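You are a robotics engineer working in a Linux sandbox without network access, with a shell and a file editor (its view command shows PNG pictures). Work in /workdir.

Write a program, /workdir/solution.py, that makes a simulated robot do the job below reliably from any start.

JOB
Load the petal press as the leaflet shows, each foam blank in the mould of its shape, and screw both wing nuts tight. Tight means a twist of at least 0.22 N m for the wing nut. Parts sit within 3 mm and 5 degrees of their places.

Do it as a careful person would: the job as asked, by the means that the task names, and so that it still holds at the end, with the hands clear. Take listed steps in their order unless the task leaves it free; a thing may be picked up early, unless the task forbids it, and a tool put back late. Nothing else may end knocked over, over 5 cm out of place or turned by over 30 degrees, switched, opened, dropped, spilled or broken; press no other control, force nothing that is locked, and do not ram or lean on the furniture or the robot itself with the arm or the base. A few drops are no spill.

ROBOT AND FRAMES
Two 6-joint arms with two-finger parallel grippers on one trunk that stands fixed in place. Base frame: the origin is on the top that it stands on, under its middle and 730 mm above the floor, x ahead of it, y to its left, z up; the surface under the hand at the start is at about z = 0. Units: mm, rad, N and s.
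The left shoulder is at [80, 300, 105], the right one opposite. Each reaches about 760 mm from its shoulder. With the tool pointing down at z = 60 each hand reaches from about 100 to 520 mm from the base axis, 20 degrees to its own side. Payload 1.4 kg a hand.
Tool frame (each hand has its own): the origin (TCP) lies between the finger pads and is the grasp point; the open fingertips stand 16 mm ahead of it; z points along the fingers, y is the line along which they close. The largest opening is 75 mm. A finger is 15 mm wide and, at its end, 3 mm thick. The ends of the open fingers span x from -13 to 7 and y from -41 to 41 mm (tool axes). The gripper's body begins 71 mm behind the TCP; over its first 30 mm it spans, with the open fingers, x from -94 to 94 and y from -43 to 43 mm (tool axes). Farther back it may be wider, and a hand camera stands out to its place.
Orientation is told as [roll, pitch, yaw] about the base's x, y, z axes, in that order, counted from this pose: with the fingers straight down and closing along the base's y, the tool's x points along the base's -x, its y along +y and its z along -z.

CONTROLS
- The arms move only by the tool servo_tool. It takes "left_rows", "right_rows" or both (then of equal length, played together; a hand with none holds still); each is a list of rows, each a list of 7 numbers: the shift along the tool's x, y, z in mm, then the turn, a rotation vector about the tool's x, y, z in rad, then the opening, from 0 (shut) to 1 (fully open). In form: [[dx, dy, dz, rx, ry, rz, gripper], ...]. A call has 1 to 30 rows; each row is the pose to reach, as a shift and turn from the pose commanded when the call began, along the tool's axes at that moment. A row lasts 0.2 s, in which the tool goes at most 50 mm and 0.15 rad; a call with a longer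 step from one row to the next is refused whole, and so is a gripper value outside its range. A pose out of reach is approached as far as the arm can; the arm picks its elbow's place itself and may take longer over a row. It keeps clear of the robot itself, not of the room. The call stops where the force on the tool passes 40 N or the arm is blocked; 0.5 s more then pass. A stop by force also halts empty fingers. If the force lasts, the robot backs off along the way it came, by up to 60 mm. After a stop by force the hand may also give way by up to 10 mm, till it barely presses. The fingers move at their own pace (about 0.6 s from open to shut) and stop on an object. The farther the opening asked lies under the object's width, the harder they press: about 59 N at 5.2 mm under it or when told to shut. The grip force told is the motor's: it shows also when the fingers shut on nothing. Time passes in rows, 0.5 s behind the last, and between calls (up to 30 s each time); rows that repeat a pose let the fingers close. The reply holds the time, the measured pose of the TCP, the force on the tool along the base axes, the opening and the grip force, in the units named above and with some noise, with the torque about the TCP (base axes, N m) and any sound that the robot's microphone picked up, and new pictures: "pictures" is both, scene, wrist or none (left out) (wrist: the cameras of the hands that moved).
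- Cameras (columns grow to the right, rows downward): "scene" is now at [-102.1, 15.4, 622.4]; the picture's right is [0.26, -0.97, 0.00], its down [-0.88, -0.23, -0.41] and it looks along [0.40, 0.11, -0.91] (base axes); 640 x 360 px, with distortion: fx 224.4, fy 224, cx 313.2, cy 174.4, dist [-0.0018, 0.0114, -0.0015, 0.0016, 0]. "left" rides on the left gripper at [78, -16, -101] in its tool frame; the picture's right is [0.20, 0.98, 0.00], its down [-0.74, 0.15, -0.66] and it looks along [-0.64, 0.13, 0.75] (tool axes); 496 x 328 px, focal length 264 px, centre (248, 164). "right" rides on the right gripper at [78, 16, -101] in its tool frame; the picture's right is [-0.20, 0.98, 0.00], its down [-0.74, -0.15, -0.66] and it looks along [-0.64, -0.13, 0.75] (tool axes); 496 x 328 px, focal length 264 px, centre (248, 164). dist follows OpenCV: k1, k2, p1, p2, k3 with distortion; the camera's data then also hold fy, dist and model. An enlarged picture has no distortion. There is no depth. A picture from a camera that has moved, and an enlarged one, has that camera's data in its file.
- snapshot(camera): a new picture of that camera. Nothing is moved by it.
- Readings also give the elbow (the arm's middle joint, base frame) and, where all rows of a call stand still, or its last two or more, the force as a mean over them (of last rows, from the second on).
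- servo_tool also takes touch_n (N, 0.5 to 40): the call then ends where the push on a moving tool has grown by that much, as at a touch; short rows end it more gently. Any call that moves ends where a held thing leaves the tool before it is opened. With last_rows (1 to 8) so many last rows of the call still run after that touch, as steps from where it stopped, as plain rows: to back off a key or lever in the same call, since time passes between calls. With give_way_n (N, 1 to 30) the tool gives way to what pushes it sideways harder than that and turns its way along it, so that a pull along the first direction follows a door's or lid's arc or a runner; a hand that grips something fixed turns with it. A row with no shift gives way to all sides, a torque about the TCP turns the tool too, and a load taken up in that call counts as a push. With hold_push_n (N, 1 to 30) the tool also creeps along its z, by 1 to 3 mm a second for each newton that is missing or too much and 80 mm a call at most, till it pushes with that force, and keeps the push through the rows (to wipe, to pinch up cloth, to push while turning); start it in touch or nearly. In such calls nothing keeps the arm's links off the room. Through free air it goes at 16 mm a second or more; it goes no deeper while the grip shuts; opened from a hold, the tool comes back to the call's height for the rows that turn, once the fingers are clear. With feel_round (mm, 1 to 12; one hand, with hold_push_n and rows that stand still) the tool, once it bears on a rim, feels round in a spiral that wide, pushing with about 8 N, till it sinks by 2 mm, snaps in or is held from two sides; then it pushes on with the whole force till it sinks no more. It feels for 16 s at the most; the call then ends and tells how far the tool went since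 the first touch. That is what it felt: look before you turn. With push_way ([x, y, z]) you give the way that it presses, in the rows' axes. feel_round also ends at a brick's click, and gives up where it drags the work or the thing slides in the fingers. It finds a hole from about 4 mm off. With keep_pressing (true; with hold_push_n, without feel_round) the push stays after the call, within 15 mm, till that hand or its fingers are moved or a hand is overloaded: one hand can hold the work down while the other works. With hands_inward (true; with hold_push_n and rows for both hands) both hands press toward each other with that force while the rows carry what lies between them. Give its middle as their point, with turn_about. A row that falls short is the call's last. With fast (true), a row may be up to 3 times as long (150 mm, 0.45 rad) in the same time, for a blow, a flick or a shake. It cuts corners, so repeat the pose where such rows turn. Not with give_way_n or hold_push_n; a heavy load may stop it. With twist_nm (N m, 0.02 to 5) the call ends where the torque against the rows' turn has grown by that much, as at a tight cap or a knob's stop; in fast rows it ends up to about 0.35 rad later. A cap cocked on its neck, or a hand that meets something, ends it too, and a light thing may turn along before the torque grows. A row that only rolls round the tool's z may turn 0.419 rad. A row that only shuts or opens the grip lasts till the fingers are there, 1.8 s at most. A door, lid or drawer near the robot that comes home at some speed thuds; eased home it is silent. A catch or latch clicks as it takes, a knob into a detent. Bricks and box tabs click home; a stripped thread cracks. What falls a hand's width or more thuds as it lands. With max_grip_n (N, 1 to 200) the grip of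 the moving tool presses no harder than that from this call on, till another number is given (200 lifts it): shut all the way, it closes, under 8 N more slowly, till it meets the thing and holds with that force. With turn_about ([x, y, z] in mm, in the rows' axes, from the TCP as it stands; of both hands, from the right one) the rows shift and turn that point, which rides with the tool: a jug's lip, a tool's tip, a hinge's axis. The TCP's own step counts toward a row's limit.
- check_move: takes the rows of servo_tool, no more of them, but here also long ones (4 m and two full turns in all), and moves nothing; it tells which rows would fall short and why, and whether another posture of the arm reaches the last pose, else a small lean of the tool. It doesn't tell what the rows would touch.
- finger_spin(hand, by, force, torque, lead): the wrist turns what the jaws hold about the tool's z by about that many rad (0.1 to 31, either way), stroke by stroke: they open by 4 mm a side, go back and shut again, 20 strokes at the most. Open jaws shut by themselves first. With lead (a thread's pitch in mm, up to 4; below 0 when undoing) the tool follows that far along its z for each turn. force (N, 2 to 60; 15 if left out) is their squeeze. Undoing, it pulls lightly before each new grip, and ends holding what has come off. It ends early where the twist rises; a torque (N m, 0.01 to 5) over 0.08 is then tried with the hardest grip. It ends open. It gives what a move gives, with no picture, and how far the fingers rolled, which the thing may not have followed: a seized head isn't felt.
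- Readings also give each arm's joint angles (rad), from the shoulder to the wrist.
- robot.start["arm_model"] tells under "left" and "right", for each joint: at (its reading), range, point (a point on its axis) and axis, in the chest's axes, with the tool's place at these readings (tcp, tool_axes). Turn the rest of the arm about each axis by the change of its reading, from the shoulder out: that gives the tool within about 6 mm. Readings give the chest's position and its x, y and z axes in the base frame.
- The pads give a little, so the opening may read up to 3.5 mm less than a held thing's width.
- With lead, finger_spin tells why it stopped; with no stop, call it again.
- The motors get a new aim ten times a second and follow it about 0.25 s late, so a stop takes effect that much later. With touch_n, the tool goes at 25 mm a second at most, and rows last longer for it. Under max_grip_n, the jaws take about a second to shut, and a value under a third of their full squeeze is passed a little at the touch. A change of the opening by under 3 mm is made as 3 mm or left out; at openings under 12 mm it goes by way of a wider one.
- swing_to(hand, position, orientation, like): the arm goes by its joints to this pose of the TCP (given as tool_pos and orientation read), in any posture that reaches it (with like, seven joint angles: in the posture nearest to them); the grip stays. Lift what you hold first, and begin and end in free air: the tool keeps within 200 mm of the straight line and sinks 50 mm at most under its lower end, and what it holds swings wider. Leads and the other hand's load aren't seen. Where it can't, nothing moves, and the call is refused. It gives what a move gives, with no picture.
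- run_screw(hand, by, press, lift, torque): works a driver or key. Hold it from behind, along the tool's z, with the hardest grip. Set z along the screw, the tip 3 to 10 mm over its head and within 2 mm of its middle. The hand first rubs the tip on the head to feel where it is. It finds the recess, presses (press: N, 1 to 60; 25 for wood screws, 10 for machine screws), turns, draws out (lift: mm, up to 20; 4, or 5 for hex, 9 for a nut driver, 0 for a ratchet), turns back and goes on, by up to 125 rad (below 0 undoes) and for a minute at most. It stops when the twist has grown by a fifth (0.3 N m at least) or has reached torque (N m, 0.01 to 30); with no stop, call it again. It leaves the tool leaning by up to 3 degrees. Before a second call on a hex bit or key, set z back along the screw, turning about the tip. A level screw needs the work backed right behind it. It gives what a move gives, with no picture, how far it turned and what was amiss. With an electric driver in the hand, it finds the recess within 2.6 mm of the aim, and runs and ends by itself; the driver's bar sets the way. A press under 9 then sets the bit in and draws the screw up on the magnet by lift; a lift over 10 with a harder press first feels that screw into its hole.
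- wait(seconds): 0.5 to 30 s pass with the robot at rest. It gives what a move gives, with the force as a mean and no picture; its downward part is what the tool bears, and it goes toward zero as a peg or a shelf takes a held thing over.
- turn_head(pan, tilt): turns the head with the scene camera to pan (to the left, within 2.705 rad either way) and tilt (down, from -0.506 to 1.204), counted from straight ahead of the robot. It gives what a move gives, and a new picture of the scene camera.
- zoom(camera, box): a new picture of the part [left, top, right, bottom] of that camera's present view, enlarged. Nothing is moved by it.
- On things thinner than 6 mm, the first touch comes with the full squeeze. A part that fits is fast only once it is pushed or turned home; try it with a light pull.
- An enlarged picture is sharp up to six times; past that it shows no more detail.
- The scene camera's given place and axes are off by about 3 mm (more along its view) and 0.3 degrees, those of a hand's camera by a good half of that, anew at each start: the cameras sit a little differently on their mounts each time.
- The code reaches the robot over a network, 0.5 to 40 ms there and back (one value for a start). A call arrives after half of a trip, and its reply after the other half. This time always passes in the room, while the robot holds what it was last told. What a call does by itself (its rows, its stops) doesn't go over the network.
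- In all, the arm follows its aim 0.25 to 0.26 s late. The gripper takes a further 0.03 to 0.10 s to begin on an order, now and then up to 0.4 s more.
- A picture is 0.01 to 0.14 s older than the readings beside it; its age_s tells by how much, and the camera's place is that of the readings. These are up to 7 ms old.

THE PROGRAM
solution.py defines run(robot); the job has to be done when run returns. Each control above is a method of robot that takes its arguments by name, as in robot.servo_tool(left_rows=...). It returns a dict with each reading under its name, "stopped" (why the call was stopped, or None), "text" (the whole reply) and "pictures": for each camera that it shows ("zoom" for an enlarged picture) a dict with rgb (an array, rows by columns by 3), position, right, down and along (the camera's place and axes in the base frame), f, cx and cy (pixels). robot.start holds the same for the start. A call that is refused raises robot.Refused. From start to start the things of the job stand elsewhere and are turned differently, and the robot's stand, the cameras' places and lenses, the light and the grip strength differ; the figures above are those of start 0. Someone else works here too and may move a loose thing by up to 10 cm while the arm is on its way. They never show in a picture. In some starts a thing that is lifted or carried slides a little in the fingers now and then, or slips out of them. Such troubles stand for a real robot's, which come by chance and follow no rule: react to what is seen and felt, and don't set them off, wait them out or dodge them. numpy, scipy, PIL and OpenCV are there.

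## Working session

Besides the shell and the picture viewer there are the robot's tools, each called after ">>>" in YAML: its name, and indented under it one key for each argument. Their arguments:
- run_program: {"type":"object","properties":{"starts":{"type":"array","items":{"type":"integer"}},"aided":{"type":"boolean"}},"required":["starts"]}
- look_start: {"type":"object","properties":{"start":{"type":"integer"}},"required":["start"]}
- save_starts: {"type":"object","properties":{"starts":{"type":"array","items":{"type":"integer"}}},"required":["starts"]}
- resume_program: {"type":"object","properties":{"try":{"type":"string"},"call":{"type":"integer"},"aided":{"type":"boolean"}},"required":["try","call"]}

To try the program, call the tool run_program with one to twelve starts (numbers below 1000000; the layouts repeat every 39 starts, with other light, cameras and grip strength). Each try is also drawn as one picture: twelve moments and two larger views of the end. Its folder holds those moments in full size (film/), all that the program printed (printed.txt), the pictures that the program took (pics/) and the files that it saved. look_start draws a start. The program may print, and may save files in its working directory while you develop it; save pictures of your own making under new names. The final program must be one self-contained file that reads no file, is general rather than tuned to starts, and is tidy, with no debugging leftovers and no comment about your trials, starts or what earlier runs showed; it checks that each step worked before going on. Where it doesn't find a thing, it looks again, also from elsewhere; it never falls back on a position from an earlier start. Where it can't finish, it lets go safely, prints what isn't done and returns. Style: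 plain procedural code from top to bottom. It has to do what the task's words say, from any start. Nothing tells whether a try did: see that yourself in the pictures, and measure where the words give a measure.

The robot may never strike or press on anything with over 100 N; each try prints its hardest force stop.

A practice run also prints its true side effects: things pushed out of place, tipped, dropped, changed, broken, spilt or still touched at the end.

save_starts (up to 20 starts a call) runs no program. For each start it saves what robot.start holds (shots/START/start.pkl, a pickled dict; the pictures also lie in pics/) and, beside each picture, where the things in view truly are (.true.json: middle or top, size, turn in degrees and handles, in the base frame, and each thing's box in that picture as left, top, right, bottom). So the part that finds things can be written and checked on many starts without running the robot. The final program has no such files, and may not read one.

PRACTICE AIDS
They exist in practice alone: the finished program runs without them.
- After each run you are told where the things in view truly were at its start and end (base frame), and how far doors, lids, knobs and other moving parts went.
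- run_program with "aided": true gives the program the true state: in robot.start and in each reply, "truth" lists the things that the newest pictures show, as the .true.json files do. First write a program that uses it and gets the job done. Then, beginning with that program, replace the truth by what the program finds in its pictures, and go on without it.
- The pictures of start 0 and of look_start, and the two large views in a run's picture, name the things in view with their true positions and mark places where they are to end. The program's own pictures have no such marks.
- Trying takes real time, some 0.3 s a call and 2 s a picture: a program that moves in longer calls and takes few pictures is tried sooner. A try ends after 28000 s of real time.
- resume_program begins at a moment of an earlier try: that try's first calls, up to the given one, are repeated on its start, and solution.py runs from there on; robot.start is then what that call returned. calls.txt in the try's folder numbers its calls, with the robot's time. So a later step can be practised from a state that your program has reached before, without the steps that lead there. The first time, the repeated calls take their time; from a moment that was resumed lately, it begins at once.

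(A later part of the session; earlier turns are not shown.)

```bash
cd /workdir && cat src/3_filter.py src/4_vision.py
```

```text
# ---------------------------------------------------------------- the filter

# A joint's true angle differs from its reading by its zero, by its backlash and sag, and by a rest, its play.
BACKLASH = np.array([0.15, 0.04, 0.02, 0.045, 0.07, 0.03]) * DEG
SAG = np.array([0.0, 0.27, 0.2, 0.2, 0.13, 0.06]) * DEG
PLAY = np.array([0.09, 0.09, 0.09, 0.13, 0.11, 0.15]) * DEG
HOME = np.array([0, 25, 75, 80, 0, 0]) * DEG  # here the TCP's place is read truly


def spread(x, y, z, roll, pitch, yaw):
    """Standard deviations of a pose, from mm and degrees."""
    return np.array([x, y, z, roll * DEG, pitch * DEG, yaw * DEG])


def reset_state(key, sigma):
    """Starts an estimate anew: zero, with these standard deviations and no ties to the others."""
    if key not in S.slot:
        S.slot[key] = np.arange(len(sigma)) + len(S.x)
        S.x, S.P = np.r_[S.x, np.zeros(len(sigma))], block_diag(S.P, np.eye(len(sigma)))
    k = S.slot[key]
    S.x[k] = S.P[k, :] = S.P[:, k] = 0
    S.P[k, k] = np.square(sigma)


def start_filter():
    S.slot, S.x, S.P, S.things = {}, np.zeros(0), np.zeros((0, 0)), {}
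    reset_state("scene", spread(3, 3, 7, 0.35, 0.35, 0.35))
    for hand in HANDS:
        reset_state(hand + " zeros", np.array([0.7, 0.8, 0.8, 3.2, 2.0, 2.5]) * DEG)
        reset_state(hand + " foot", (30, 20, 15))
        reset_state(hand + " sag", np.array([0.01, 0.2, 0.3, 0.15, 0.12, 0.1]) * DEG)
        reset_state(hand + " backlash", BACKLASH / 2)
        reset_state(hand + " play", PLAY)
        reset_state(hand + " mount", spread(1.5, 1.5, 3, 0.25, 0.25, 0.25))
        insist(lambda x: (tool_at(hand, HOME, x) - forward(hand, HOME))[:3, 3], (2, 1.5, 2), hand)


def joint_errors(hand, q, x):
    """What the true joint angles have beyond the read ones."""
    zeros, sag, backlash, play = (x[S.slot[hand + key]] for key in (" zeros", " sag", " backlash", " play"))
    pitch = q[1] + q[2] + q[3]
    wrist = np.sin(pitch) * np.cos(q[4])
    elbow = np.sin(q[1] + q[2] - FOREARM_BEND) + 0.4 * wrist
    roll = np.sin(pitch) * np.sin(q[5]) - np.cos(pitch) * np.sin(q[4]) * np.cos(q[5])
    load = np.r_[0, 1.3 * np.sin(q[1]) + elbow, elbow, np.tanh([wrist / 0.3, np.cos(pitch) * np.sin(q[4]) / 0.25, roll / 0.5])]
    return zeros + (SAG + sag) * load - (BACKLASH + backlash) * S.arms[hand].slack + play


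def tool_at(hand, q, x=None):
    x = S.x if x is None else x
    return pose(x[S.slot[hand + " foot"]]) @ forward(hand, q + joint_errors(hand, q, x))


def tool_pose(hand, x=None):
    return tool_at(hand, S.arms[hand].q, x)


def joints_for(hand, T):
    """The joint readings at which the tool truly stands at T."""
    q = backward(hand, pose(-S.x[S.slot[hand + " foot"]]) @ T)
    return q - joint_errors(hand, q - joint_errors(hand, q, S.x), S.x)


def holder_pose(holder, x):
    """The pose of what a thing moves with: a hand, the press's base or, as None, the table."""
    return tool_pose(holder, x) if holder in HANDS else thing_pose(holder, x) if holder else np.eye(4)


def held_pose(name, x=None):
    """A thing's pose in the frame of its holder."""
    return nudge(S.things[name].anchor, (S.x if x is None else x)[S.slot[name]])


def thing_pose(name, x=None):
    return holder_pose(S.things[name].holder, x) @ held_pose(name, x)


def shape_of(name):
    """A thing's shape as it is now: fingers squash a foam blank."""
    holder = S.things[name].holder
    if name in BLANKS and holder in HANDS:
        return blank_shape(name, round(2 * max(S.arms[holder].opening, 10)) / 2 + 0.3)
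    return SHAPES[name]


def eye_pose(view, x=None):
    x = S.x if x is None else x
    if view.camera == "scene":
        return nudge(view.given, x[S.slot["scene"]])
    return nudge(tool_pose(view.camera, x) @ MOUNT[view.camera], x[S.slot[view.camera + " mount"]])


def jacobian(function, *owners):
    """The derivative of function(x) by the states of these things, hands or the head."""
    owners = {*owners, *(S.things[name].holder for name in owners if name in S.things)}
    keys = [key for key in S.slot if key in owners or key.split()[0] in owners & set(HANDS)]
    here = function(S.x)
    J = np.zeros((len(here), len(S.x)))
    for i in np.concatenate([S.slot[key] for key in keys]):
        x = S.x.copy()
        x[i] += 1e-5
        J[:, i] = (function(x) - here) / 1e-5
    return J


def pose_jacobian(function, *owners):
    here = function(S.x)
    return jacobian(lambda x: between(here, function(x)), *owners)


def update(J, information, pull, floor=0):
    """A Kalman update by a measurement of J x, given as its information and information times residual."""
    gain = S.P @ J.T @ np.linalg.inv(np.eye(len(J)) + information @ (J @ S.P @ J.T + floor))
    S.x = S.x + gain @ pull
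    S.P = S.P - gain @ information @ J @ S.P
    S.P = (S.P + S.P.T) / 2


def insist(residual, sigma, *owners):
    """Tells the filter that residual(x) is zero within sigma."""
    information = np.diag(1 / np.square(sigma))
    update(jacobian(residual, *owners), information, -information @ residual(S.x))


def loosen(key, sigma):
    S.P[S.slot[key], S.slot[key]] += np.square(sigma)


def set_thing(name, T, sigma, holder=None):
    S.things[name] = SimpleNamespace(anchor=T, holder=holder)
    reset_state(name, sigma)


def attach(name, holder):
    """From now on the thing moves with this holder."""
    def local(x):
        return inv(holder_pose(holder, x)) @ thing_pose(name, x)

    F = np.eye(len(S.x))
    F[S.slot[name]] = pose_jacobian(local, name, holder)
    S.things[name] = SimpleNamespace(anchor=local(S.x), holder=holder)
    S.x[S.slot[name]] = 0
    S.P = F @ S.P @ F.T


def note_joints(hand, q):
    """Takes new joint readings; a joint that has moved has a new play."""
    arm = S.arms[hand]
    kept = np.exp(-np.abs(q - arm.q) / 0.08)
    k = S.slot[hand + " play"]
    S.x[k] *= kept
    S.P[k, :] *= kept[:, None]
    S.P[:, k] *= kept
    loosen(hand + " play", PLAY * np.sqrt(1 - kept ** 2))
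    arm.slack = np.clip(arm.slack + (q - arm.q) / (0.15 * DEG), -1, 1)
    arm.q = q


# ---------------------------------------------------------------- fitting models to pictures

NO_FIT = SimpleNamespace(quality=0.0, merit=-np.inf)


def as_view(camera, picture):
    given = frame(picture["position"], picture["right"], picture["down"], picture["along"])
    given[:3, :3] = Rotation.from_matrix(given[:3, :3]).as_matrix()
    return SimpleNamespace(camera=camera, given=given, rgb=picture["rgb"], f=picture["f"], blurred={},
                           centre=np.array([picture["cx"], picture["cy"]]), size=np.array(picture["rgb"].shape[1::-1]))


def project(view, points):
    """Pixels of points in the camera's frame."""
    return view.centre + view.f * points[..., :2] / np.maximum(points[..., 2:], 1)


def in_picture(view, pixels, margin=3):
    return ((pixels > margin) & (pixels < view.size - margin)).all(axis=-1)


def snapshot(hand):
    return as_view(hand, S.robot.snapshot(camera=hand)["pictures"][hand])


def zoom(camera, points, most=6):
    """An enlarged picture that holds these points of the base frame, or None if they are out of view."""
    lens = S.lenses[camera]
    pixels = project(lens, apply(inv(eye_pose(lens)), points))
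    if not in_picture(lens, pixels.mean(axis=0), -10):
        return None
    low, high = pixels.min(axis=0), pixels.max(axis=0)
    half = lens.size / 2 * np.clip(((high - low + 8) / lens.size).max(), 1 / most, 1)
    middle = np.clip((low + high) / 2, half, lens.size - half)
    corners = [int(v) for v in (*np.ceil(middle - half), *np.floor(middle + half))]
    return as_view(camera, S.robot.zoom(camera=camera, box=corners)["pictures"]["zoom"])


def blurred(view, sigma):
    if sigma not in view.blurred:
        view.blurred[sigma] = cv2.GaussianBlur(view.rgb.astype(np.float32), (0, 0), sigma)
    return view.blurred[sigma]


def sample(image, pixels):
    grid = (pixels - 0.5).astype(np.float32).reshape(len(pixels), -1, 2)
    values = cv2.remap(image, grid[..., 0], grid[..., 1], cv2.INTER_LINEAR, borderMode=cv2.BORDER_REPLICATE)
    return values.reshape(pixels.shape[:-1] + image.shape[2:])


def blockers_for(view, name):
    """The shapes that may hide a thing, each with its pose in the camera's frame."""
    found = [(shape_of(other), thing_pose(other)) for other in S.things if other != name]
    for hand in HANDS:
        opening = round(S.arms[hand].opening)
        if hand != view.camera:
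            found += [(hand_shape(hand, opening), tool_pose(hand)), (arm_shape(hand, S.arms[hand].q), np.eye(4))]
        else:
            found += [(HAND_BODY, tool_pose(hand))] + [(finger_shape(opening), tool_pose(hand))] * (name != "fingers")
    back = inv(eye_pose(view))
    return [(body, back @ T) for body, T in found]


def visible_edges(view, body, Z, blockers):
    """The edge points of a shape at pose Z in the camera's frame that show, and whether each is on its outline."""
    eye, E = inv(Z)[:3, 3], body.edges
    facing = [((eye - E[:, :3]) * E[:, k:k + 3]).sum(axis=1) > 0 for k in (6, 9)]
    on_outline = facing[0] != facing[1]
    sharp = (E[:, 6:9] * E[:, 9:12]).sum(axis=1) < 0.5
    k = np.flatnonzero((on_outline | facing[0] & sharp) & (apply(Z, E[:, :3])[:, 2] > 20))
    k = k[in_picture(view, project(view, apply(Z, E[k, :3])))]
    k = k[~hidden(body, eye, E[k, :3], -0.3)]
    for other, B in blockers:
        k = k[~hidden(other, inv(B)[:3, 3], apply(inv(B) @ Z, E[k, :3]), 0.3)]
    return E[k], on_outline[k]


def edge_pixels(view, edges, Z):
    """The pixels of edge points, their outward normals in the picture, and how the pixels move with the pose."""
    points = apply(Z, edges[:, :3])
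    pixels = project(view, points)
    lens = np.zeros((len(points), 2, 3))
    lens[:, 0, 0] = lens[:, 1, 1] = 1
    lens[:, :, 2] = -points[:, :2] / points[:, 2:]
    G = lens @ Z[:3, :3] * (view.f / points[:, 2])[:, None, None]
    tangent = np.einsum("nij,nj->ni", G, edges[:, 3:6])
    normal = tangent[:, ::-1] * (1, -1) / np.maximum(norm(tangent), 1e-9)[:, None]
    outward = np.einsum("ni,nij,nj->n", normal, G, edges[:, 6:9] + edges[:, 9:12])
    return pixels, normal * np.where(outward < 0, -1, 1)[:, None], np.concatenate([G, np.cross(edges[:, None, :3], G)], 2)


def nearest_edges(view, pixels, normals, reach):
    """How far along each normal the likeliest edge lies, and how clear it is (0 to 1)."""
    steps = np.arange(-np.ceil(reach) - 1.5, np.ceil(reach) + 1.6, 0.5)
    line = pixels[:, None] + steps[:, None] * normals[:, None]
    aside = normals[:, None, ::-1] * (1, -1)
    colours = sum(sample(blurred(view, 0.7), line + k * aside) for k in (-1, 0, 1)) / 3
    slope, steps = norm(colours[:, 2:] - colours[:, :-2]), steps[2:-2]
    before, here, after = slope[:, :-2], slope[:, 1:-1], slope[:, 2:]
    likely = ((here >= before) & (here > after) & (here > 2)) * np.sqrt(here) * np.exp(-(steps / reach) ** 2)
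    best = np.arange(len(pixels)), likely.argmax(axis=1)
    a, b, c = before[best], here[best], after[best]
    offsets = steps[best[1]] + 0.25 * np.clip((a - c) / np.minimum(a - 2 * b + c, -1e-6), -1, 1)
    return offsets, (likely[best] > 0) * b ** 2 / (b ** 2 + 36)


def edge_maps(view, sigma):
    """For eight directions of the normal, how clear an edge there is near each pixel."""
    dx, dy = (cv2.Sobel(blurred(view, 1.0), cv2.CV_32F, *order) / 8 for order in ((1, 0), (0, 1)))
    slopes = [norm(dx * np.cos(a) + dy * np.sin(a)) for a in np.arange(8) * np.pi / 8]
    clear = [np.maximum(slopes[k] - slopes[k - 4], 0) ** 2 for k in range(8)]
    size = np.ones((2 * round(sigma) + 1,) * 2)
    return np.array([cv2.GaussianBlur(cv2.dilate(c / (c + 40), size), (0, 0), sigma) for c in clear])


def likely_starts(view, edges, weights, Z, prior):
    """Changes of the pose Z, drawn from the prior, that lay the edges on edges of the picture."""
    pixels, normals, G = edge_pixels(view, edges, Z)
    doubt = np.median(np.sqrt(np.einsum("nij,jk,nik->n", G, prior, G)))
    starts = np.zeros((1, 6))
    if doubt < 2:
        return starts
    few = slice(None, None, 1 + len(edges) // 160)
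    bins = np.round(np.arctan2(normals[few, 1], normals[few, 0]) * 8 / np.pi).astype(int) % 8
    root, random = np.linalg.cholesky(prior), np.random.default_rng(0)
    for width in (1.3, 0.4, 0.15):
        draws = np.vstack([starts, (starts[:, None] + width * random.normal(size=(len(starts), 3000 // len(starts), 6)))
                          .reshape(-1, 6)])
        moved = pixels[few] + np.einsum("nij,mj->mni", G[few], draws @ root.T)
        u, v = np.moveaxis(np.clip(moved, 0, view.size - 1).astype(int), -1, 0)
        maps = edge_maps(view, np.clip(doubt * width / 8, 0.7, 4))
        scores = maps[bins, v, u] @ weights[few] / weights[few].sum() - 0.004 * (draws ** 2).sum(axis=1)
        chosen = []
        while len(chosen) < (20 if width > 0.2 else 5) and scores.max() > -1:
            chosen.append(scores.argmax())
            scores[np.abs(moved[:, ::8] - moved[chosen[-1], ::8]).max(axis=(1, 2)) < 2 + doubt * width / 4] = -1
        starts = draws[chosen]
    return np.vstack([np.zeros(6), starts @ root.T])


def refine(view, body, Z, prior, blockers, d):
    """Fits the edges from the change d of the pose Z on; blur may swell or shrink the outline a little."""
    stiffness = block_diag(np.linalg.inv(prior), 1 / 0.35 ** 2)
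    for reach in (6, 4, 3, 2, 1.5, 1.5):
        if reach in (6, 2):
            edges, on_outline = visible_edges(view, body, nudge(Z, d), blockers)
            if len(edges) < 8:
                return NO_FIT
            weights = np.where(on_outline, 1, 0.5)
        pixels, normals, G = edge_pixels(view, edges, nudge(Z, d))
        offsets, clear = nearest_edges(view, pixels, normals, reach)
        J, change = np.c_[np.einsum("ni,nij->nj", normals, G), on_outline], np.zeros(7)
        for scale in np.geomspace(reach, max(0.6, reach / 4), 5):
            w = 0.5 * weights * clear / (1 + ((offsets - J @ change) / scale) ** 2) ** 2
            H = (J.T * w) @ J
            change = np.linalg.solve(H + stiffness, (J.T * w) @ offsets - stiffness[:, :6] @ d)
        d = between(Z, nudge(nudge(Z, d), change[:6]))
    quality = np.average(clear / (1 + (offsets - J @ change) ** 4), weights=weights)
    information = H[:6, :6] - np.outer(H[6, :6], H[6, :6]) / (H[6, 6] + stiffness[6, 6])
    return SimpleNamespace(d=d, information=information, pull=(stiffness[:6, :6] + information) @ d, quality=quality,
                           count=len(edges),  #D
                           merit=quality - 0.004 * d @ stiffness[:6, :6] @ d)


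def fit(view, body, Z, prior, blockers):
    edges, on_outline = visible_edges(view, body, Z, blockers)
    if len(edges) < 8:
        return NO_FIT
    starts = likely_starts(view, edges, np.where(on_outline, 1, 0.5), Z, prior)
    return max((refine(view, body, Z, prior, blockers, d) for d in starts), key=lambda f: f.merit)


def observe(view, name, least=0.55):
    """Fits a thing, or the camera's own fingers, in a picture just taken, and learns from it.
    True if it is there, False if it isn't, None if too little of it would show."""
    if view is None:
        return None
    if name == "fingers":
        body, target = finger_shape(S.arms[view.camera].opening), lambda x: tool_pose(view.camera, x)
    else:
        body, target = shape_of(name), lambda x: thing_pose(name, x)

    def relative(x):
        return inv(eye_pose(view, x)) @ target(x)

    J = pose_jacobian(relative, name, view.camera)
    floor = np.diag(spread(0.25, 0.25, 0.3, 0.15, 0.15, 0.1) ** 2)
    Z, prior, blockers = relative(S.x), J @ S.P @ J.T + floor, blockers_for(view, name)
    shown = len(visible_edges(view, body, Z, blockers)[0])
    well_shown = shown > min(0.2 * len(body.edges), 110)
    if shown < 25:
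        print(f"   fit {view.camera} {name}: only {shown}")  #D
        return None
    found = fit(view, body, Z, prior, blockers)
    if found.quality < 0.72 and well_shown and name != "fingers":
        wider = fit(view, body, Z, 4 * prior + np.diag(spread(4, 4, 1, 0.5, 0.5, 2.5) ** 2), blockers)
        found = wider if wider.quality > found.quality + 0.1 else found
    if found.quality < least:
        debug_fit(view, name, body, Z, found, 0)  #D
        return False if well_shown else None
    d = np.linalg.solve(np.linalg.inv(prior) + found.information, found.pull)
    surprise = d @ np.linalg.solve(prior, d)
    debug_fit(view, name, body, Z, found, surprise)  #D
    if surprise > 20 and not well_shown:
        return None
    if surprise > 20 and view.camera != "scene":
        loosen(view.camera + " play", 2 * PLAY)
    if surprise > 50 and name != "fingers":
        loosen(name, np.abs(found.d) * ((1, 1, 0, 0, 0, 1) if name == "base" else 1))
    update(J, found.information, found.pull, floor)
    return True
```

```bash
cd /workdir && cat src/5_motion.py src/6_survey.py
```

```text
# ---------------------------------------------------------------- moving the arms

FRICTION = np.array([0.42, 1.15, 1.15, 0.92, 0.62, 0.6]) * DEG  # how far each joint trails its aim, to begin with
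JOINT_SCATTER = np.array([0.18, 0.3, 0.3, 0.12, 0.08, 0.1]) * DEG  # how far a small step of each may miss
ROW_MM, ROW_RAD = 47.0, 0.14


def start_arms():
    S.arms, S.pedestals = {}, {}
    S.fixtures = [(MAST, pose())] + [(PILLAR, pose(foot)) for foot in ARM_FOOT.values()]
    for hand in HANDS:
        T = read_pose(S.robot.start, hand)
        S.arms[hand] = SimpleNamespace(q=backward(hand, T), aim=backward(hand, T), grip=1.0, opening=FULL_OPENING,
                                       lag={-1: -FRICTION, 1: FRICTION.copy()}, boost=np.full(6, 0.25 * DEG),
                                       slack=np.zeros(6))


def take_reply(reply):
    S.reply = reply
    for hand in HANDS:
        note_joints(hand, backward(hand, read_pose(reply, hand)))
        S.arms[hand].opening = float(np.clip(reply[hand + "_width"], 0, FULL_OPENING))
    return reply


def check_load(hand, stopped):
    """A thing that has left the fingers is forgotten, to be looked for anew."""
    name = carried(hand)
    if name and (S.arms[hand].opening < 0.5 * grip_width(name) or "left the" in (stopped or "")):
        del S.things[name]
        raise Setback(f"the {name} has slipped out of the fingers")


def rows_needed(hand, a, b, speed=1.0):
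    poses = [forward(hand, a + (b - a) * s) for s in np.linspace(0, 1, 5)]
    steps = np.array([between(A, B) for A, B in zip(poses, poses[1:])])
    return max(1, int(np.ceil(4 * max(norm(steps[:, :3]).max() / ROW_MM, norm(steps[:, 3:]).max() / ROW_RAD) / speed)))


def joint_line(hand, a, b, speed=1.0):
    count = rows_needed(hand, a, b, speed)
    return [a + (b - a) * (k + 1) / count for k in range(count)]


def regain_aim(hand):
    """After a stop the robot's aim isn't known; aiming at the present pose makes it known again."""
    S.arms[hand].aim = S.arms[hand].q
    try:
        take_reply(S.robot.swing_to(hand=hand, position=[float(v) for v in S.reply[hand + "_tool_pos"]],
                                    orientation=[float(v) for v in S.reply[hand + "_orientation"]]))
    except S.robot.Refused:
        pass


def send(hand, aims, **options):
    """Plays these joint aims, one to a row. False if the call was stopped."""
    arm, rows = S.arms[hand], []
    for aim in aims:
        rows += joint_line(hand, rows[-1] if rows else arm.aim, np.clip(aim, JOINT_LOW + 0.002, JOINT_HIGH - 0.002))
    for first in range(0, len(rows), 20):
        part, origin = rows[first:first + 20], forward(hand, arm.aim)
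        steps = [[*between(origin, forward(hand, aim)).tolist(), arm.grip] for aim in part]
        reply = take_reply(S.robot.servo_tool(**{hand + "_rows": steps}, **options))
        arm.aim = part[-1]
        if reply["stopped"]:
            print("   STOPPED", reply["stopped"])  #D
            regain_aim(hand)
        check_load(hand, reply["stopped"])
        if reply["stopped"]:
            return False
    return True


def drive(hand, path, hold=2, learn=True, **options):
    """Takes the joints along a path of readings. Each aim leads by what friction will hold the joint back."""
    arm = S.arms[hand]
    q, way, run_up, aims = arm.q, np.zeros(6), np.zeros(6), []
    for goal in path:
        change = np.where(np.abs(goal - q) > 0.06 * DEG, goal - q, 0)
        run_up = np.where(change * way < 0, 0, run_up) + np.abs(change)
        way, q = np.where(change != 0, np.sign(change), way), q + change
        aims.append(q + np.select([way < 0, way > 0], [arm.lag[-1], arm.lag[1]], (arm.lag[-1] + arm.lag[1]) / 2))
    if not send(hand, aims + aims[-1:] * hold, **options):
        return False
    if learn and hold >= 2:
        free = (aims[-1] > JOINT_LOW) & (aims[-1] < JOINT_HIGH) & (run_up > 0.5 * DEG)
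        miss = np.clip(q - arm.q, -0.6 * DEG, 0.6 * DEG) * free
        for side in (-1, 1):
            lag = arm.lag[side] + miss * np.where(way == side, 0.7, -0.2)
            arm.lag[side] = np.clip(lag, side * FRICTION - 0.9 * DEG, side * FRICTION + 0.9 * DEG)
    return True


def set_grip(hand, opening, rows=2, **options):
    S.arms[hand].grip = float(np.clip(opening / FULL_OPENING, 0, 1))
    return send(hand, [S.arms[hand].aim] * rows, **options)


def pulse(hand, change):
    """Shifts joints by fractions of a degree: a short push beyond their friction, then an aim at rest."""
    arm = S.arms[hand]
    start, way = arm.q, np.sign(change)
    middle = start + (arm.lag[-1] + arm.lag[1]) / 2
    push = np.abs(change) / 0.6 + (arm.lag[1] - arm.lag[-1]) / 2 + arm.boost
    done = send(hand, [middle + way * push] + [middle + change] * 2)
    arm.boost = np.clip(arm.boost + 0.6 * way * (start + change - arm.q), -0.3 * DEG, 1.2 * DEG)
    return done


def align(hand, goal, point, tolerance, tries=14):
    """Brings the tool to its goal within a tolerance at a point that it carries, along the base's axes.
    Each try moves only the joints that promise the least error. Gives what is left, in tolerances."""
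    arm = S.arms[hand]

    def error(q):
        T = tool_at(hand, q)
        turned = Rotation.from_matrix(T[:3, :3] @ goal[:3, :3].T).as_rotvec()
        return np.r_[apply(T, point) - apply(goal, point), turned] / tolerance

    for _ in range(tries):
        e = error(arm.q)
        if norm(e) < 1:
            break
        J = np.transpose([(error(arm.q + 1e-5 * d) - e) / 1e-5 for d in np.eye(6)])
        options = []
        for chosen in list(product((0, 1), repeat=6))[1:]:
            change = -np.linalg.lstsq(J * chosen, e, rcond=None)[0] * chosen
            scatter = np.minimum(JOINT_SCATTER + 0.2 * np.abs(change), 0.35 * DEG) * chosen
            beyond = np.maximum(1.5 * DEG - joint_room(arm.q + change), 0) / DEG
            options.append((norm(e + J @ change) ** 2 + 0.5 * (norm(J.T) ** 2) @ scatter ** 2 + 20 * beyond, change))
        change = min(options, key=lambda option: option[0])[1]
        before = arm.q  #D
        if not (pulse(hand, change) if np.abs(change).max() < 0.7 * DEG else drive(hand, [arm.q + change])):
            break
        print("     try", fmt(e * tolerance), change / DEG, (arm.q - before) / DEG, arm.boost / DEG)  #D
    print("   align", _, fmt(error(arm.q) * tolerance))  #D
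    return norm(error(arm.q))


def straight(hand, goal, step=12.0, **options):
    """Moves the tool along a straight line, step mm to a row."""
    start = tool_pose(hand)
    d = between(start, goal)
    count = max(1, int(np.ceil(max(norm(d[:3]) / step, norm(d[3:]) / 0.1))))
    path = [joints_for(hand, nudge(start, d * (k + 1) / count)) for k in range(count)]
    return drive(hand, [np.clip(q, JOINT_LOW, JOINT_HIGH) for q in path], **options)


# ---------------------------------------------------------------- keeping clear

PARKED = np.array([0, -0.65, 1.5, 0.1, 0, 0])  # leaning back, out of the head camera's view
MAST_FOOT = shape([prism(oval(58, 58, corners=8), 0, 25, 15)])
MAST = shape([prism(oval(32, 32, corners=8), 0, 600, 30)] + MAST_FOOT.solids)
WRIST = shape([prism(oval(42, 42, corners=8), -42, 42, 30)])
PILLAR = shape([prism(oval(52, 52, corners=8), 0, 150, 20), box((-36, 34), (-100, 100), (0, 8), 15)])
LEAFLET = shape([solid([(x, y, z) for x, z in ((15, 0), (280, 0), (280, 275), (210, 275)) for y in (-225, 225)], 15)])


def placed(body, T):
    points = apply(T, body.corners)
    return SimpleNamespace(body=body, T=T, low=points.min(axis=0), high=points.max(axis=0))


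def obstacles(hand, ignored=None):
    """What this hand has to keep clear of; the other one is parked."""
    found = [(SHAPES[name], thing_pose(name)) for name, thing in S.things.items() if name != ignored and thing.holder != hand]
    found += [pedestal for name, pedestal in S.pedestals.items() if name != ignored]
    return [placed(*item) for item in found + S.fixtures]


def room(body, T, world):
    """The distance of a shape from the nearest obstacle, 30 mm at the most."""
    it = placed(body, T)
    return min([30.0] + [gap(body, T, o.body, o.T) for o in world if np.maximum(o.low - it.high, it.low - o.high).max() < 30])


def carried(hand):
    return next((name for name, thing in S.things.items() if thing.holder == hand), None)


def clearance(hand, q, world):
    """The distance of the hand, its wrist and its load from the obstacles and the table."""
    T, name = tool_at(hand, q), carried(hand)
    bodies = [(hand_shape(hand, round(S.arms[hand].opening)), T)] + ([(SHAPES[name], T @ held_pose(name))] if name else [])
    bodies += [(WRIST, pose(point)) for point in arm_points(hand, q)[2:]]
    return min(min(room(body, B, world), apply(B, body.corners)[:, 2].min() - 6) for body, B in bodies)


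def leaning_joints(hand, T, most=90):
    """The joints for a tool pose, with the tool leaning outward as far as is needed to reach it."""
    outward = np.arctan2(*(T[:3, 3] - ARM_FOOT[hand])[1::-1])
    for lean in np.arange(0, most + 1, 4) * DEG:
        q = joints_for(hand, pose(T[:3, 3], lean * np.array([np.sin(outward), -np.cos(outward), 0])) @ frame((0, 0, 0), *T[:3, :3].T))
        if joint_room(q) > 2 * DEG:
            return q
    return None


def park(hand):
    if np.abs(S.arms[hand].q - PARKED).max() > 0.1:
        travel(hand, PARKED, hold=1)


def waypoints(hand, q, world):
    """Postures by which to leave or reach this one: above it, behind it and at random round it."""
    T, random = tool_at(hand, q), np.random.default_rng(0)
    poses = [shift(z=rise) @ T for rise in (25, 60, 110, 170, 230, 300)] + [T @ shift(z=-back) for back in (40, 90)]
    poses += [pose(step) @ T @ turn(*lean) for step, lean in zip(random.normal((0, 0, 90), 55, (14, 3)), random.normal(0, 0.2, (14, 3)))]
    found = [leaning_joints(hand, each) for each in poses if each[2, 3] < 420]
    return [each for each in found if each is not None and clearance(hand, each, world) > 4]


def route(hand, goal):
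    """The rows of the shortest way to these joint readings that keeps clear of everything, or as clear as can be."""
    world, stops = obstacles(hand), [S.arms[hand].q, goal]
    ends = [(forward(hand, q)[:3, 3], clearance(hand, q, world)) for q in stops]

    def check(a, b):
        """The least clearance on a leg, and its price for what it lacks; near the ends less is asked."""
        line, k, least, lack = joint_line(hand, a, b, 0.1), 0, 30, 0
        while k < len(line) and lack < 100:
            have, place = clearance(hand, line[k], world), forward(hand, line[k])[:3, 3]
            wanted = min(28, *(clear + 0.2 * norm(place - end) for end, clear in ends)) - 3
            least, lack = min(least, have), max(lack, wanted - have + 10 * max(min(wanted, 5) - have, 0))
            k += max(1, int(have / 6))
        return least, 0.2 * lack

    checked = dict.fromkeys([(0, 1), (1, 0)], check(*stops))
    if checked[0, 1][1] > 0:
        stops += waypoints(hand, stops[0], world) + waypoints(hand, goal, world) + [HOME - (0, 0.4, 0, 0.5, 0, 0)]
    cost = 0.2 + norm((np.array(stops)[:, None] - stops) * (1.5, 1.5, 1.5, 1, 1, 0.7))
    cost[0, 1] = cost[1, 0] = cost[0, 1] + checked[0, 1][1]
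    while True:
        following, legs = dijkstra(cost, indices=1, return_predecessors=True)[1], []
        while not legs or legs[-1][1] != 1:
            here = legs[-1][1] if legs else 0
            legs.append((here, following[here]))
        fresh = [leg for leg in legs if leg not in checked]
        if not fresh:
            break
        for a, b in fresh:
            checked[a, b] = checked[b, a] = check(stops[a], stops[b])
            cost[a, b] = cost[b, a] = cost[a, b] + checked[a, b][1]
        if len(checked) > 1000:
            cost += [[0 if (a, b) in checked else 1000 for a in range(len(cost))] for b in range(len(cost))]
    print(f"   travel {hand} legs={len(legs)} checks={len(checked) // 2} margin={-max(checked[leg][1] for leg in legs) / 0.2:.0f} least {min(checked[leg][0] for leg in legs):.0f} ends {ends[0][1]:.0f} {ends[1][1]:.0f}")  #D
    return [q for a, b in legs for q in joint_line(hand, stops[a], stops[b], np.interp(checked[a, b][0], (8, 24), (0.35, 0.9))) + [stops[b]]]


def travel(hand, goal, hold=2):
    if goal is not PARKED:
        park(HANDS[hand == "left"])
    if not drive(hand, route(hand, goal)[:-1], hold):
        raise Setback(f"the {hand} arm was stopped on its way")


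# ---------------------------------------------------------------- surveying the table

CELL = 2.0  # mm to a pixel of the map, a picture of the table as from straight above
GRID = np.stack(np.meshgrid(np.arange(-90, 660, CELL), np.arange(-630, 780, CELL), [15.0]), axis=-1)[:, :, 0]
COLOURS = {  # log red and log blue over green, and log brightness, against the table's grey; then how far they vary
    "table": ((0, 0, -0.1), (0.06, 0.06, 0.35)), "wood": ((0.2, -0.37, -0.2), (0.08, 0.12, 0.4)),
    "base": ((-0.06, 0.07, -0.9), (0.12, 0.12, 0.25)), "washer": ((0.05, -0.07, -0.7), (0.11, 0.14, 0.3)),
    "nut": ((0.22, -1.0, -0.9), (0.12, 0.25, 0.8)), "blue": ((-0.57, 0.46, -0.55), (0.2, 0.15, 0.5)),
    "orange": ((0.46, -0.85, -0.5), (0.11, 0.25, 0.5)), "teal": ((-0.86, 0.02, -0.45), (0.3, 0.12, 0.5)),
    "leaf": ((-1.2, -0.75, -1.0), (0.4, 0.25, 0.5)), "lily": ((-0.02, 0.02, 0.35), (0.08, 0.08, 0.27)),
    "tulip": ((2.2, 0.56, -1.1), (0.7, 0.5, 0.5))}
RESTING = {"base": (0, spread(40, 40, 0.2, 0.05, 0.05, 3)), "plate": (4, spread(40, 40, 3, 4, 2.5, 3)),
           "blank": (12, spread(40, 40, 4, 1, 1, 5)), "washer": (12, spread(40, 40, 4, 1, 1, 1)),
           "nut": (3, spread(40, 40, 3, 5, 5, 8))}  # the height at which things lie, and the doubt about a new find
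SWUNG_IN = np.array([0.6, 0.45, 0.85, 0.3, 0, 0])  # the right arm reaching inward, to show the table behind it


def covered(view, bodies):
    """The pixels of a picture that these shapes cover, each given with its pose in the base frame."""
    mask, back = np.zeros(view.size[::-1], np.uint8), inv(eye_pose(view))
    for body, T in bodies:
        for points in (apply(back @ T, part.corners) for part in body.solids):
            if points[:, 2].max() > 20:
                cv2.fillConvexPoly(mask, cv2.convexHull(project(view, np.maximum(points, (-9e9, -9e9, 20))).astype(np.int32)), 1)
    return mask


def tones(rgb):
    logs = np.log(rgb + 4)
    return np.stack([logs[..., 0] - logs[..., 1], logs[..., 2] - logs[..., 1], logs.mean(axis=-1)], axis=-1)


def likeness(shades, colour):
    middle, scatter = COLOURS[colour]
    return np.exp(-(((np.maximum(shades, (-1.3, -1.0, -1.3)) - middle) / scatter) ** 2).sum(axis=-1) / 2).astype(np.float32)


def table_map(views):
    """The map of these pictures in tones against the table's grey, which is the commonest pale colour."""
    colours, seen = np.zeros(GRID.shape, np.float32), np.zeros(GRID.shape[:2], bool)
    for view in views:
        bodies = [(MAST_FOOT, pose())] + [(SHAPES[name], thing_pose(name)) for name in S.things if S.things[name].holder]
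        for hand in HANDS:
            opening = round(S.arms[hand].opening)
            bodies += [(finger_shape(opening), tool_pose(hand))] if hand == view.camera else [
                (hand_shape(hand, opening), tool_pose(hand)), (arm_shape(hand, S.arms[hand].q), pose())]
        points = apply(inv(eye_pose(view)), GRID)
        pixels = project(view, points)
        fresh = in_picture(view, pixels, 1) & (points[..., 2] > 0) & ~seen & (sample(covered(view, bodies), pixels) == 0)
        colours[fresh] = sample(blurred(view, 0.6), pixels)[fresh]
        seen |= fresh
    shades = tones(colours)
    some = shades[seen & (norm(GRID[..., :2] - (250, 100)) < 480)]
    some = some[::1 + len(some) // 1500]
    alike = norm((some[:, None] - some) / (0.05, 0.05, 0.25)) < 1
    grey = np.median(some[alike[(alike.sum(axis=1) * np.exp(-(norm(some[:, :2]) / 0.35) ** 2)).argmax()]], axis=0)
    return SimpleNamespace(shades=shades - grey, seen=seen, grey=grey)


def at_points(image, points):
    """The values of a map at these points of the base frame."""
    return sample(image.astype(np.float32), (points[..., :2] - GRID[0, 0, :2]) / CELL + 0.5)


def footprint(name, yaw, margin=0.0):
    """A thing's outline on the map, filled and grown by a margin."""
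    body = SHAPES[name].solids[0]
    span = np.arange(-(size := int(norm(body.corners[:, :2]).max() / CELL) + 10), size + 1) * CELL
    points = np.stack(np.meshgrid(span, span, [1.0]), axis=-1).reshape(-1, 3)
    sides = body.planes[np.abs(body.planes[:, 2]) < 0.5]
    inside = (apply(turn(z=-yaw), points) @ sides[:, :3].T + sides[:, 3]).max(axis=1) < margin
    return inside.reshape(len(span), -1).astype(np.float32)


def mean_under(image, mask):
    return cv2.filter2D(image, -1, mask / mask.sum(), borderType=cv2.BORDER_CONSTANT)


def candidates(chart, name):
    """Poses on the map with a patch of a thing's colour and outline, each with its score, the best first.
    The bar has the colour of the boards and is told by its two holes."""
    kind, seen = kind_of(name), chart.seen.astype(np.float32)
    like = likeness(chart.shades, "wood" if name == "bar" else name.split()[0]) * seen
    ground = np.maximum(likeness(chart.shades, "wood"), likeness(chart.shades, "table")) * seen
    light = cv2.GaussianBlur(chart.shades[..., 2], (0, 0), 0.8)
    around = np.min([at_points(light, GRID[..., :2] + step) for step in oval(9, 9, corners=8)], axis=0)
    holes = cv2.dilate(np.clip((around - light) / 0.5, 0, 1), np.ones((4, 4)))
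    inner, outer = (8, 17) if kind == "nut" else (0, 3)
    yaws, scores = np.arange(0, 180, 180 if kind in ("nut", "washer") else 6) * DEG, []
    for yaw in yaws:
        inside, ring = footprint(name, yaw, inner), footprint(name, yaw, outer + 7) - footprint(name, yaw, outer)
        shown = mean_under(seen, inside)
        score = mean_under(like, inside) / (shown + 0.01)
        if name == "bar":
            score *= np.minimum(*(at_points(holes, GRID + side * STUD_X * turn(z=yaw)[:3, 0]) for side in (-1, 1)))
        else:
            score -= mean_under(like, ring)
        if kind in ("nut", "washer"):
            score *= (2.3 if kind == "nut" else 1.4) * np.minimum(1, 1.5 * mean_under(ground, ring))
        scores.append(score * (shown > 0.7) * (np.abs(GRID[..., 0] - 280) < 320))
    best, found = np.max(scores, axis=0), []
    while len(found) < 6 and best.max() > 0.45:
        cell = np.unravel_index(best.argmax(), best.shape)
        found.append((pose(GRID[cell], (0, 0, yaws[np.argmax([score[cell] for score in scores])])), best[cell]))
        print(f"   candidate {name} {best.max():.2f} {GRID[cell][:2]} {heading(found[-1][0]) / DEG:.0f}")  #D
        best[norm(GRID - GRID[cell]) < max(0.8 * SHAPES[name].radius, 20)] = 0
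    return found


def has_veins(view, T):
    """Whether the plate whose top is at T bears a cover's fine white lines."""
    points = apply(inv(eye_pose(view)) @ T, np.stack(np.meshgrid(np.arange(-45, 46), np.arange(-20, 21), [0]), axis=-1)[:, :, 0])
    colours = sample(blurred(view, 0.5), project(view, points))
    ground = np.median(colours, axis=(0, 1))
    lines = cv2.morphologyEx(colours[..., ground.argmin()] / ground.max(), cv2.MORPH_TOPHAT, np.ones((9, 9)))
    print(f"   veins {np.percentile(lines, 96):.2f}")  #D
    return np.percentile(lines, 96) > 0.24


def nut_pose(view, chart, T):
    """The pose in which a nut best covers the brass in the picture near T."""
    body, back = SHAPES["nut 1"], inv(eye_pose(view))
    brass = likeness(tones(blurred(view, 0.7)) - chart.grey, "nut") > 0.3
    brass &= covered(view, [(shape([prism(oval(27, 27), -12, 5)]), T)]) > 0
    lying = shift(z=HUB_R) @ turn(y=np.pi / 2)
    best = (0, T)
    for yaw, rest in product(np.arange(0, 360, 12) * DEG, (lying, lying @ turn(z=0.3), lying @ turn(z=-0.3), pose())):
        N = pose((*T[:2, 3], RESTING["nut"][0]), (0, 0, yaw)) @ rest
        if brass.any() and (mask := covered(view, [(body, N)])).any():
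            off = (np.argwhere(brass).mean(axis=0) - np.argwhere(mask).mean(axis=0))[::-1] / view.f * (back @ N)[2, 3]
            slant = (back[:2, :2] - np.outer((back @ N)[:2, 3], back[2, :2]) / (back @ N)[2, 3])
            N = shift(*np.linalg.solve(slant, off)) @ N
            mask = covered(view, [(body, N)]) > 0
            best = max(best, ((mask & brass).sum() / (mask | brass).sum(), N), key=lambda option: option[0])
    print(f"   nut overlap {best[0]:.2f}")  #D
    return best[1]


def recognise(chart, camera, name):
    """Tries the map's candidates for a thing in a close picture each, until its model fits."""
    kind = kind_of(name)
    for T, score in candidates(chart, name):
        if any(outside(SHAPES[other], apply(inv(thing_pose(other)), [T[:3, 3]]))[0] < 10 for other in S.things if kind_of(other) == kind):
            continue
        view = zoom(camera, apply(T, 1.4 * SHAPES[name].points * (1, 1, 0.8)), 6 if camera == "scene" else 2.2)
        if view is None or name.endswith(("mould", "cover")) and has_veins(view, T) != name.endswith("cover"):
            continue
        height, sigma = RESTING[kind]
        T = nut_pose(view, chart, T) if kind == "nut" else shift(z=height - T[2, 3]) @ T
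        set_thing(name, T, sigma)
        spotted = (inv(eye_pose(view)) @ T)[:3, 3]
        insist(lambda x: (inv(eye_pose(view, x)) @ thing_pose(name, x))[:3, 3] - spotted, (3, 3, 40), name, camera)
        if observe(view, name, np.clip(1.15 - score, 0.45, 0.65)):
            return True
        del S.things[name]
    return False


def head_map():
    """The map as the head camera sees it, from nine enlarged pictures."""
    size = S.lenses["scene"].size
    boxes = [[int(v) for v in np.r_[size * corner, size * corner + 0.36 * size]] for corner in product((0, 0.32, 0.64), repeat=2)]
    return table_map([as_view("scene", S.robot.zoom(camera="scene", box=part)["pictures"]["zoom"]) for part in boxes])


def maps_from_everywhere():
    """Maps by the head with the arms in different places, then by the hands, each with its camera."""
    for hand in HANDS:
        park(hand)
    yield head_map(), "scene"
    for hand, side in zip(HANDS, (1, -1)):
        travel(hand, SWUNG_IN * (-side, 1, 1, 1, 1, 1))
        yield head_map(), "scene"
    for (x, y), (hand, side) in product(((200, 430), (400, 150), (430, 480), (160, 70)), zip(HANDS, (1, -1))):
        for q in viewpoints(hand, np.array([x, y * side, 0.0]), 330)[:1]:
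            travel(hand, q, hold=3)
            yield table_map([snapshot(hand)]), hand


def find(*names):
    """Finds these things anew, looking from more and more places. False if one stays missing."""
    for name in names:
        S.things.pop(name, None)
    for chart, camera in maps_from_everywhere() if names else ():
        for name in names:
            if name not in S.things:
                recognise(chart, camera, name)
        if all(name in S.things for name in names):
            return True
    return not names


def note_surroundings(chart):
    """Takes from a map where the leaflet leans, and where the table (0) and the boards (their height) are bare."""
    wood, table = (likeness(chart.shades, colour) > 0.25 for colour in ("wood", "table"))
    slope = norm(np.stack(np.gradient(chart.shades[..., 2]), axis=-1))
    printed = np.float32(np.minimum(slope / 0.06, 1) * (norm(chart.shades[..., :2]) < 0.25) * chart.seen)
    strip = cv2.blur(printed, (20, 210))
    score = (np.roll(strip, -10, axis=1) - np.roll(strip, 10, axis=1)) * (np.abs(GRID[..., 0] - 535) < 75)
    S.fixtures.append((LEAFLET, pose(GRID[np.unravel_index(score.argmax(), score.shape)] * (1, 1, 0))))
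    print("   leaflet", S.fixtures[-1][1][:3, 3])  #D
    S.ground = np.where(chart.seen & (wood | table), wood * BOARD_H, np.nan)
    for name in S.things:
        near = outside(SHAPES[name], apply(inv(thing_pose(name)), GRID.reshape(-1, 3))) < 6
        S.ground[near.reshape(S.ground.shape)] = np.nan
        if kind_of(name) in ("blank", "washer"):
            insist(lambda x: thing_pose(name, x)[2:3, 3] - PEDESTAL_H, (0.5,), name)
            outline = 0.6 * SHAPES[name].solids[0].corners[:, :2]
            S.pedestals[name] = (shape([prism(outline, -PEDESTAL_H, 0, 6)]), thing_pose(name))
```

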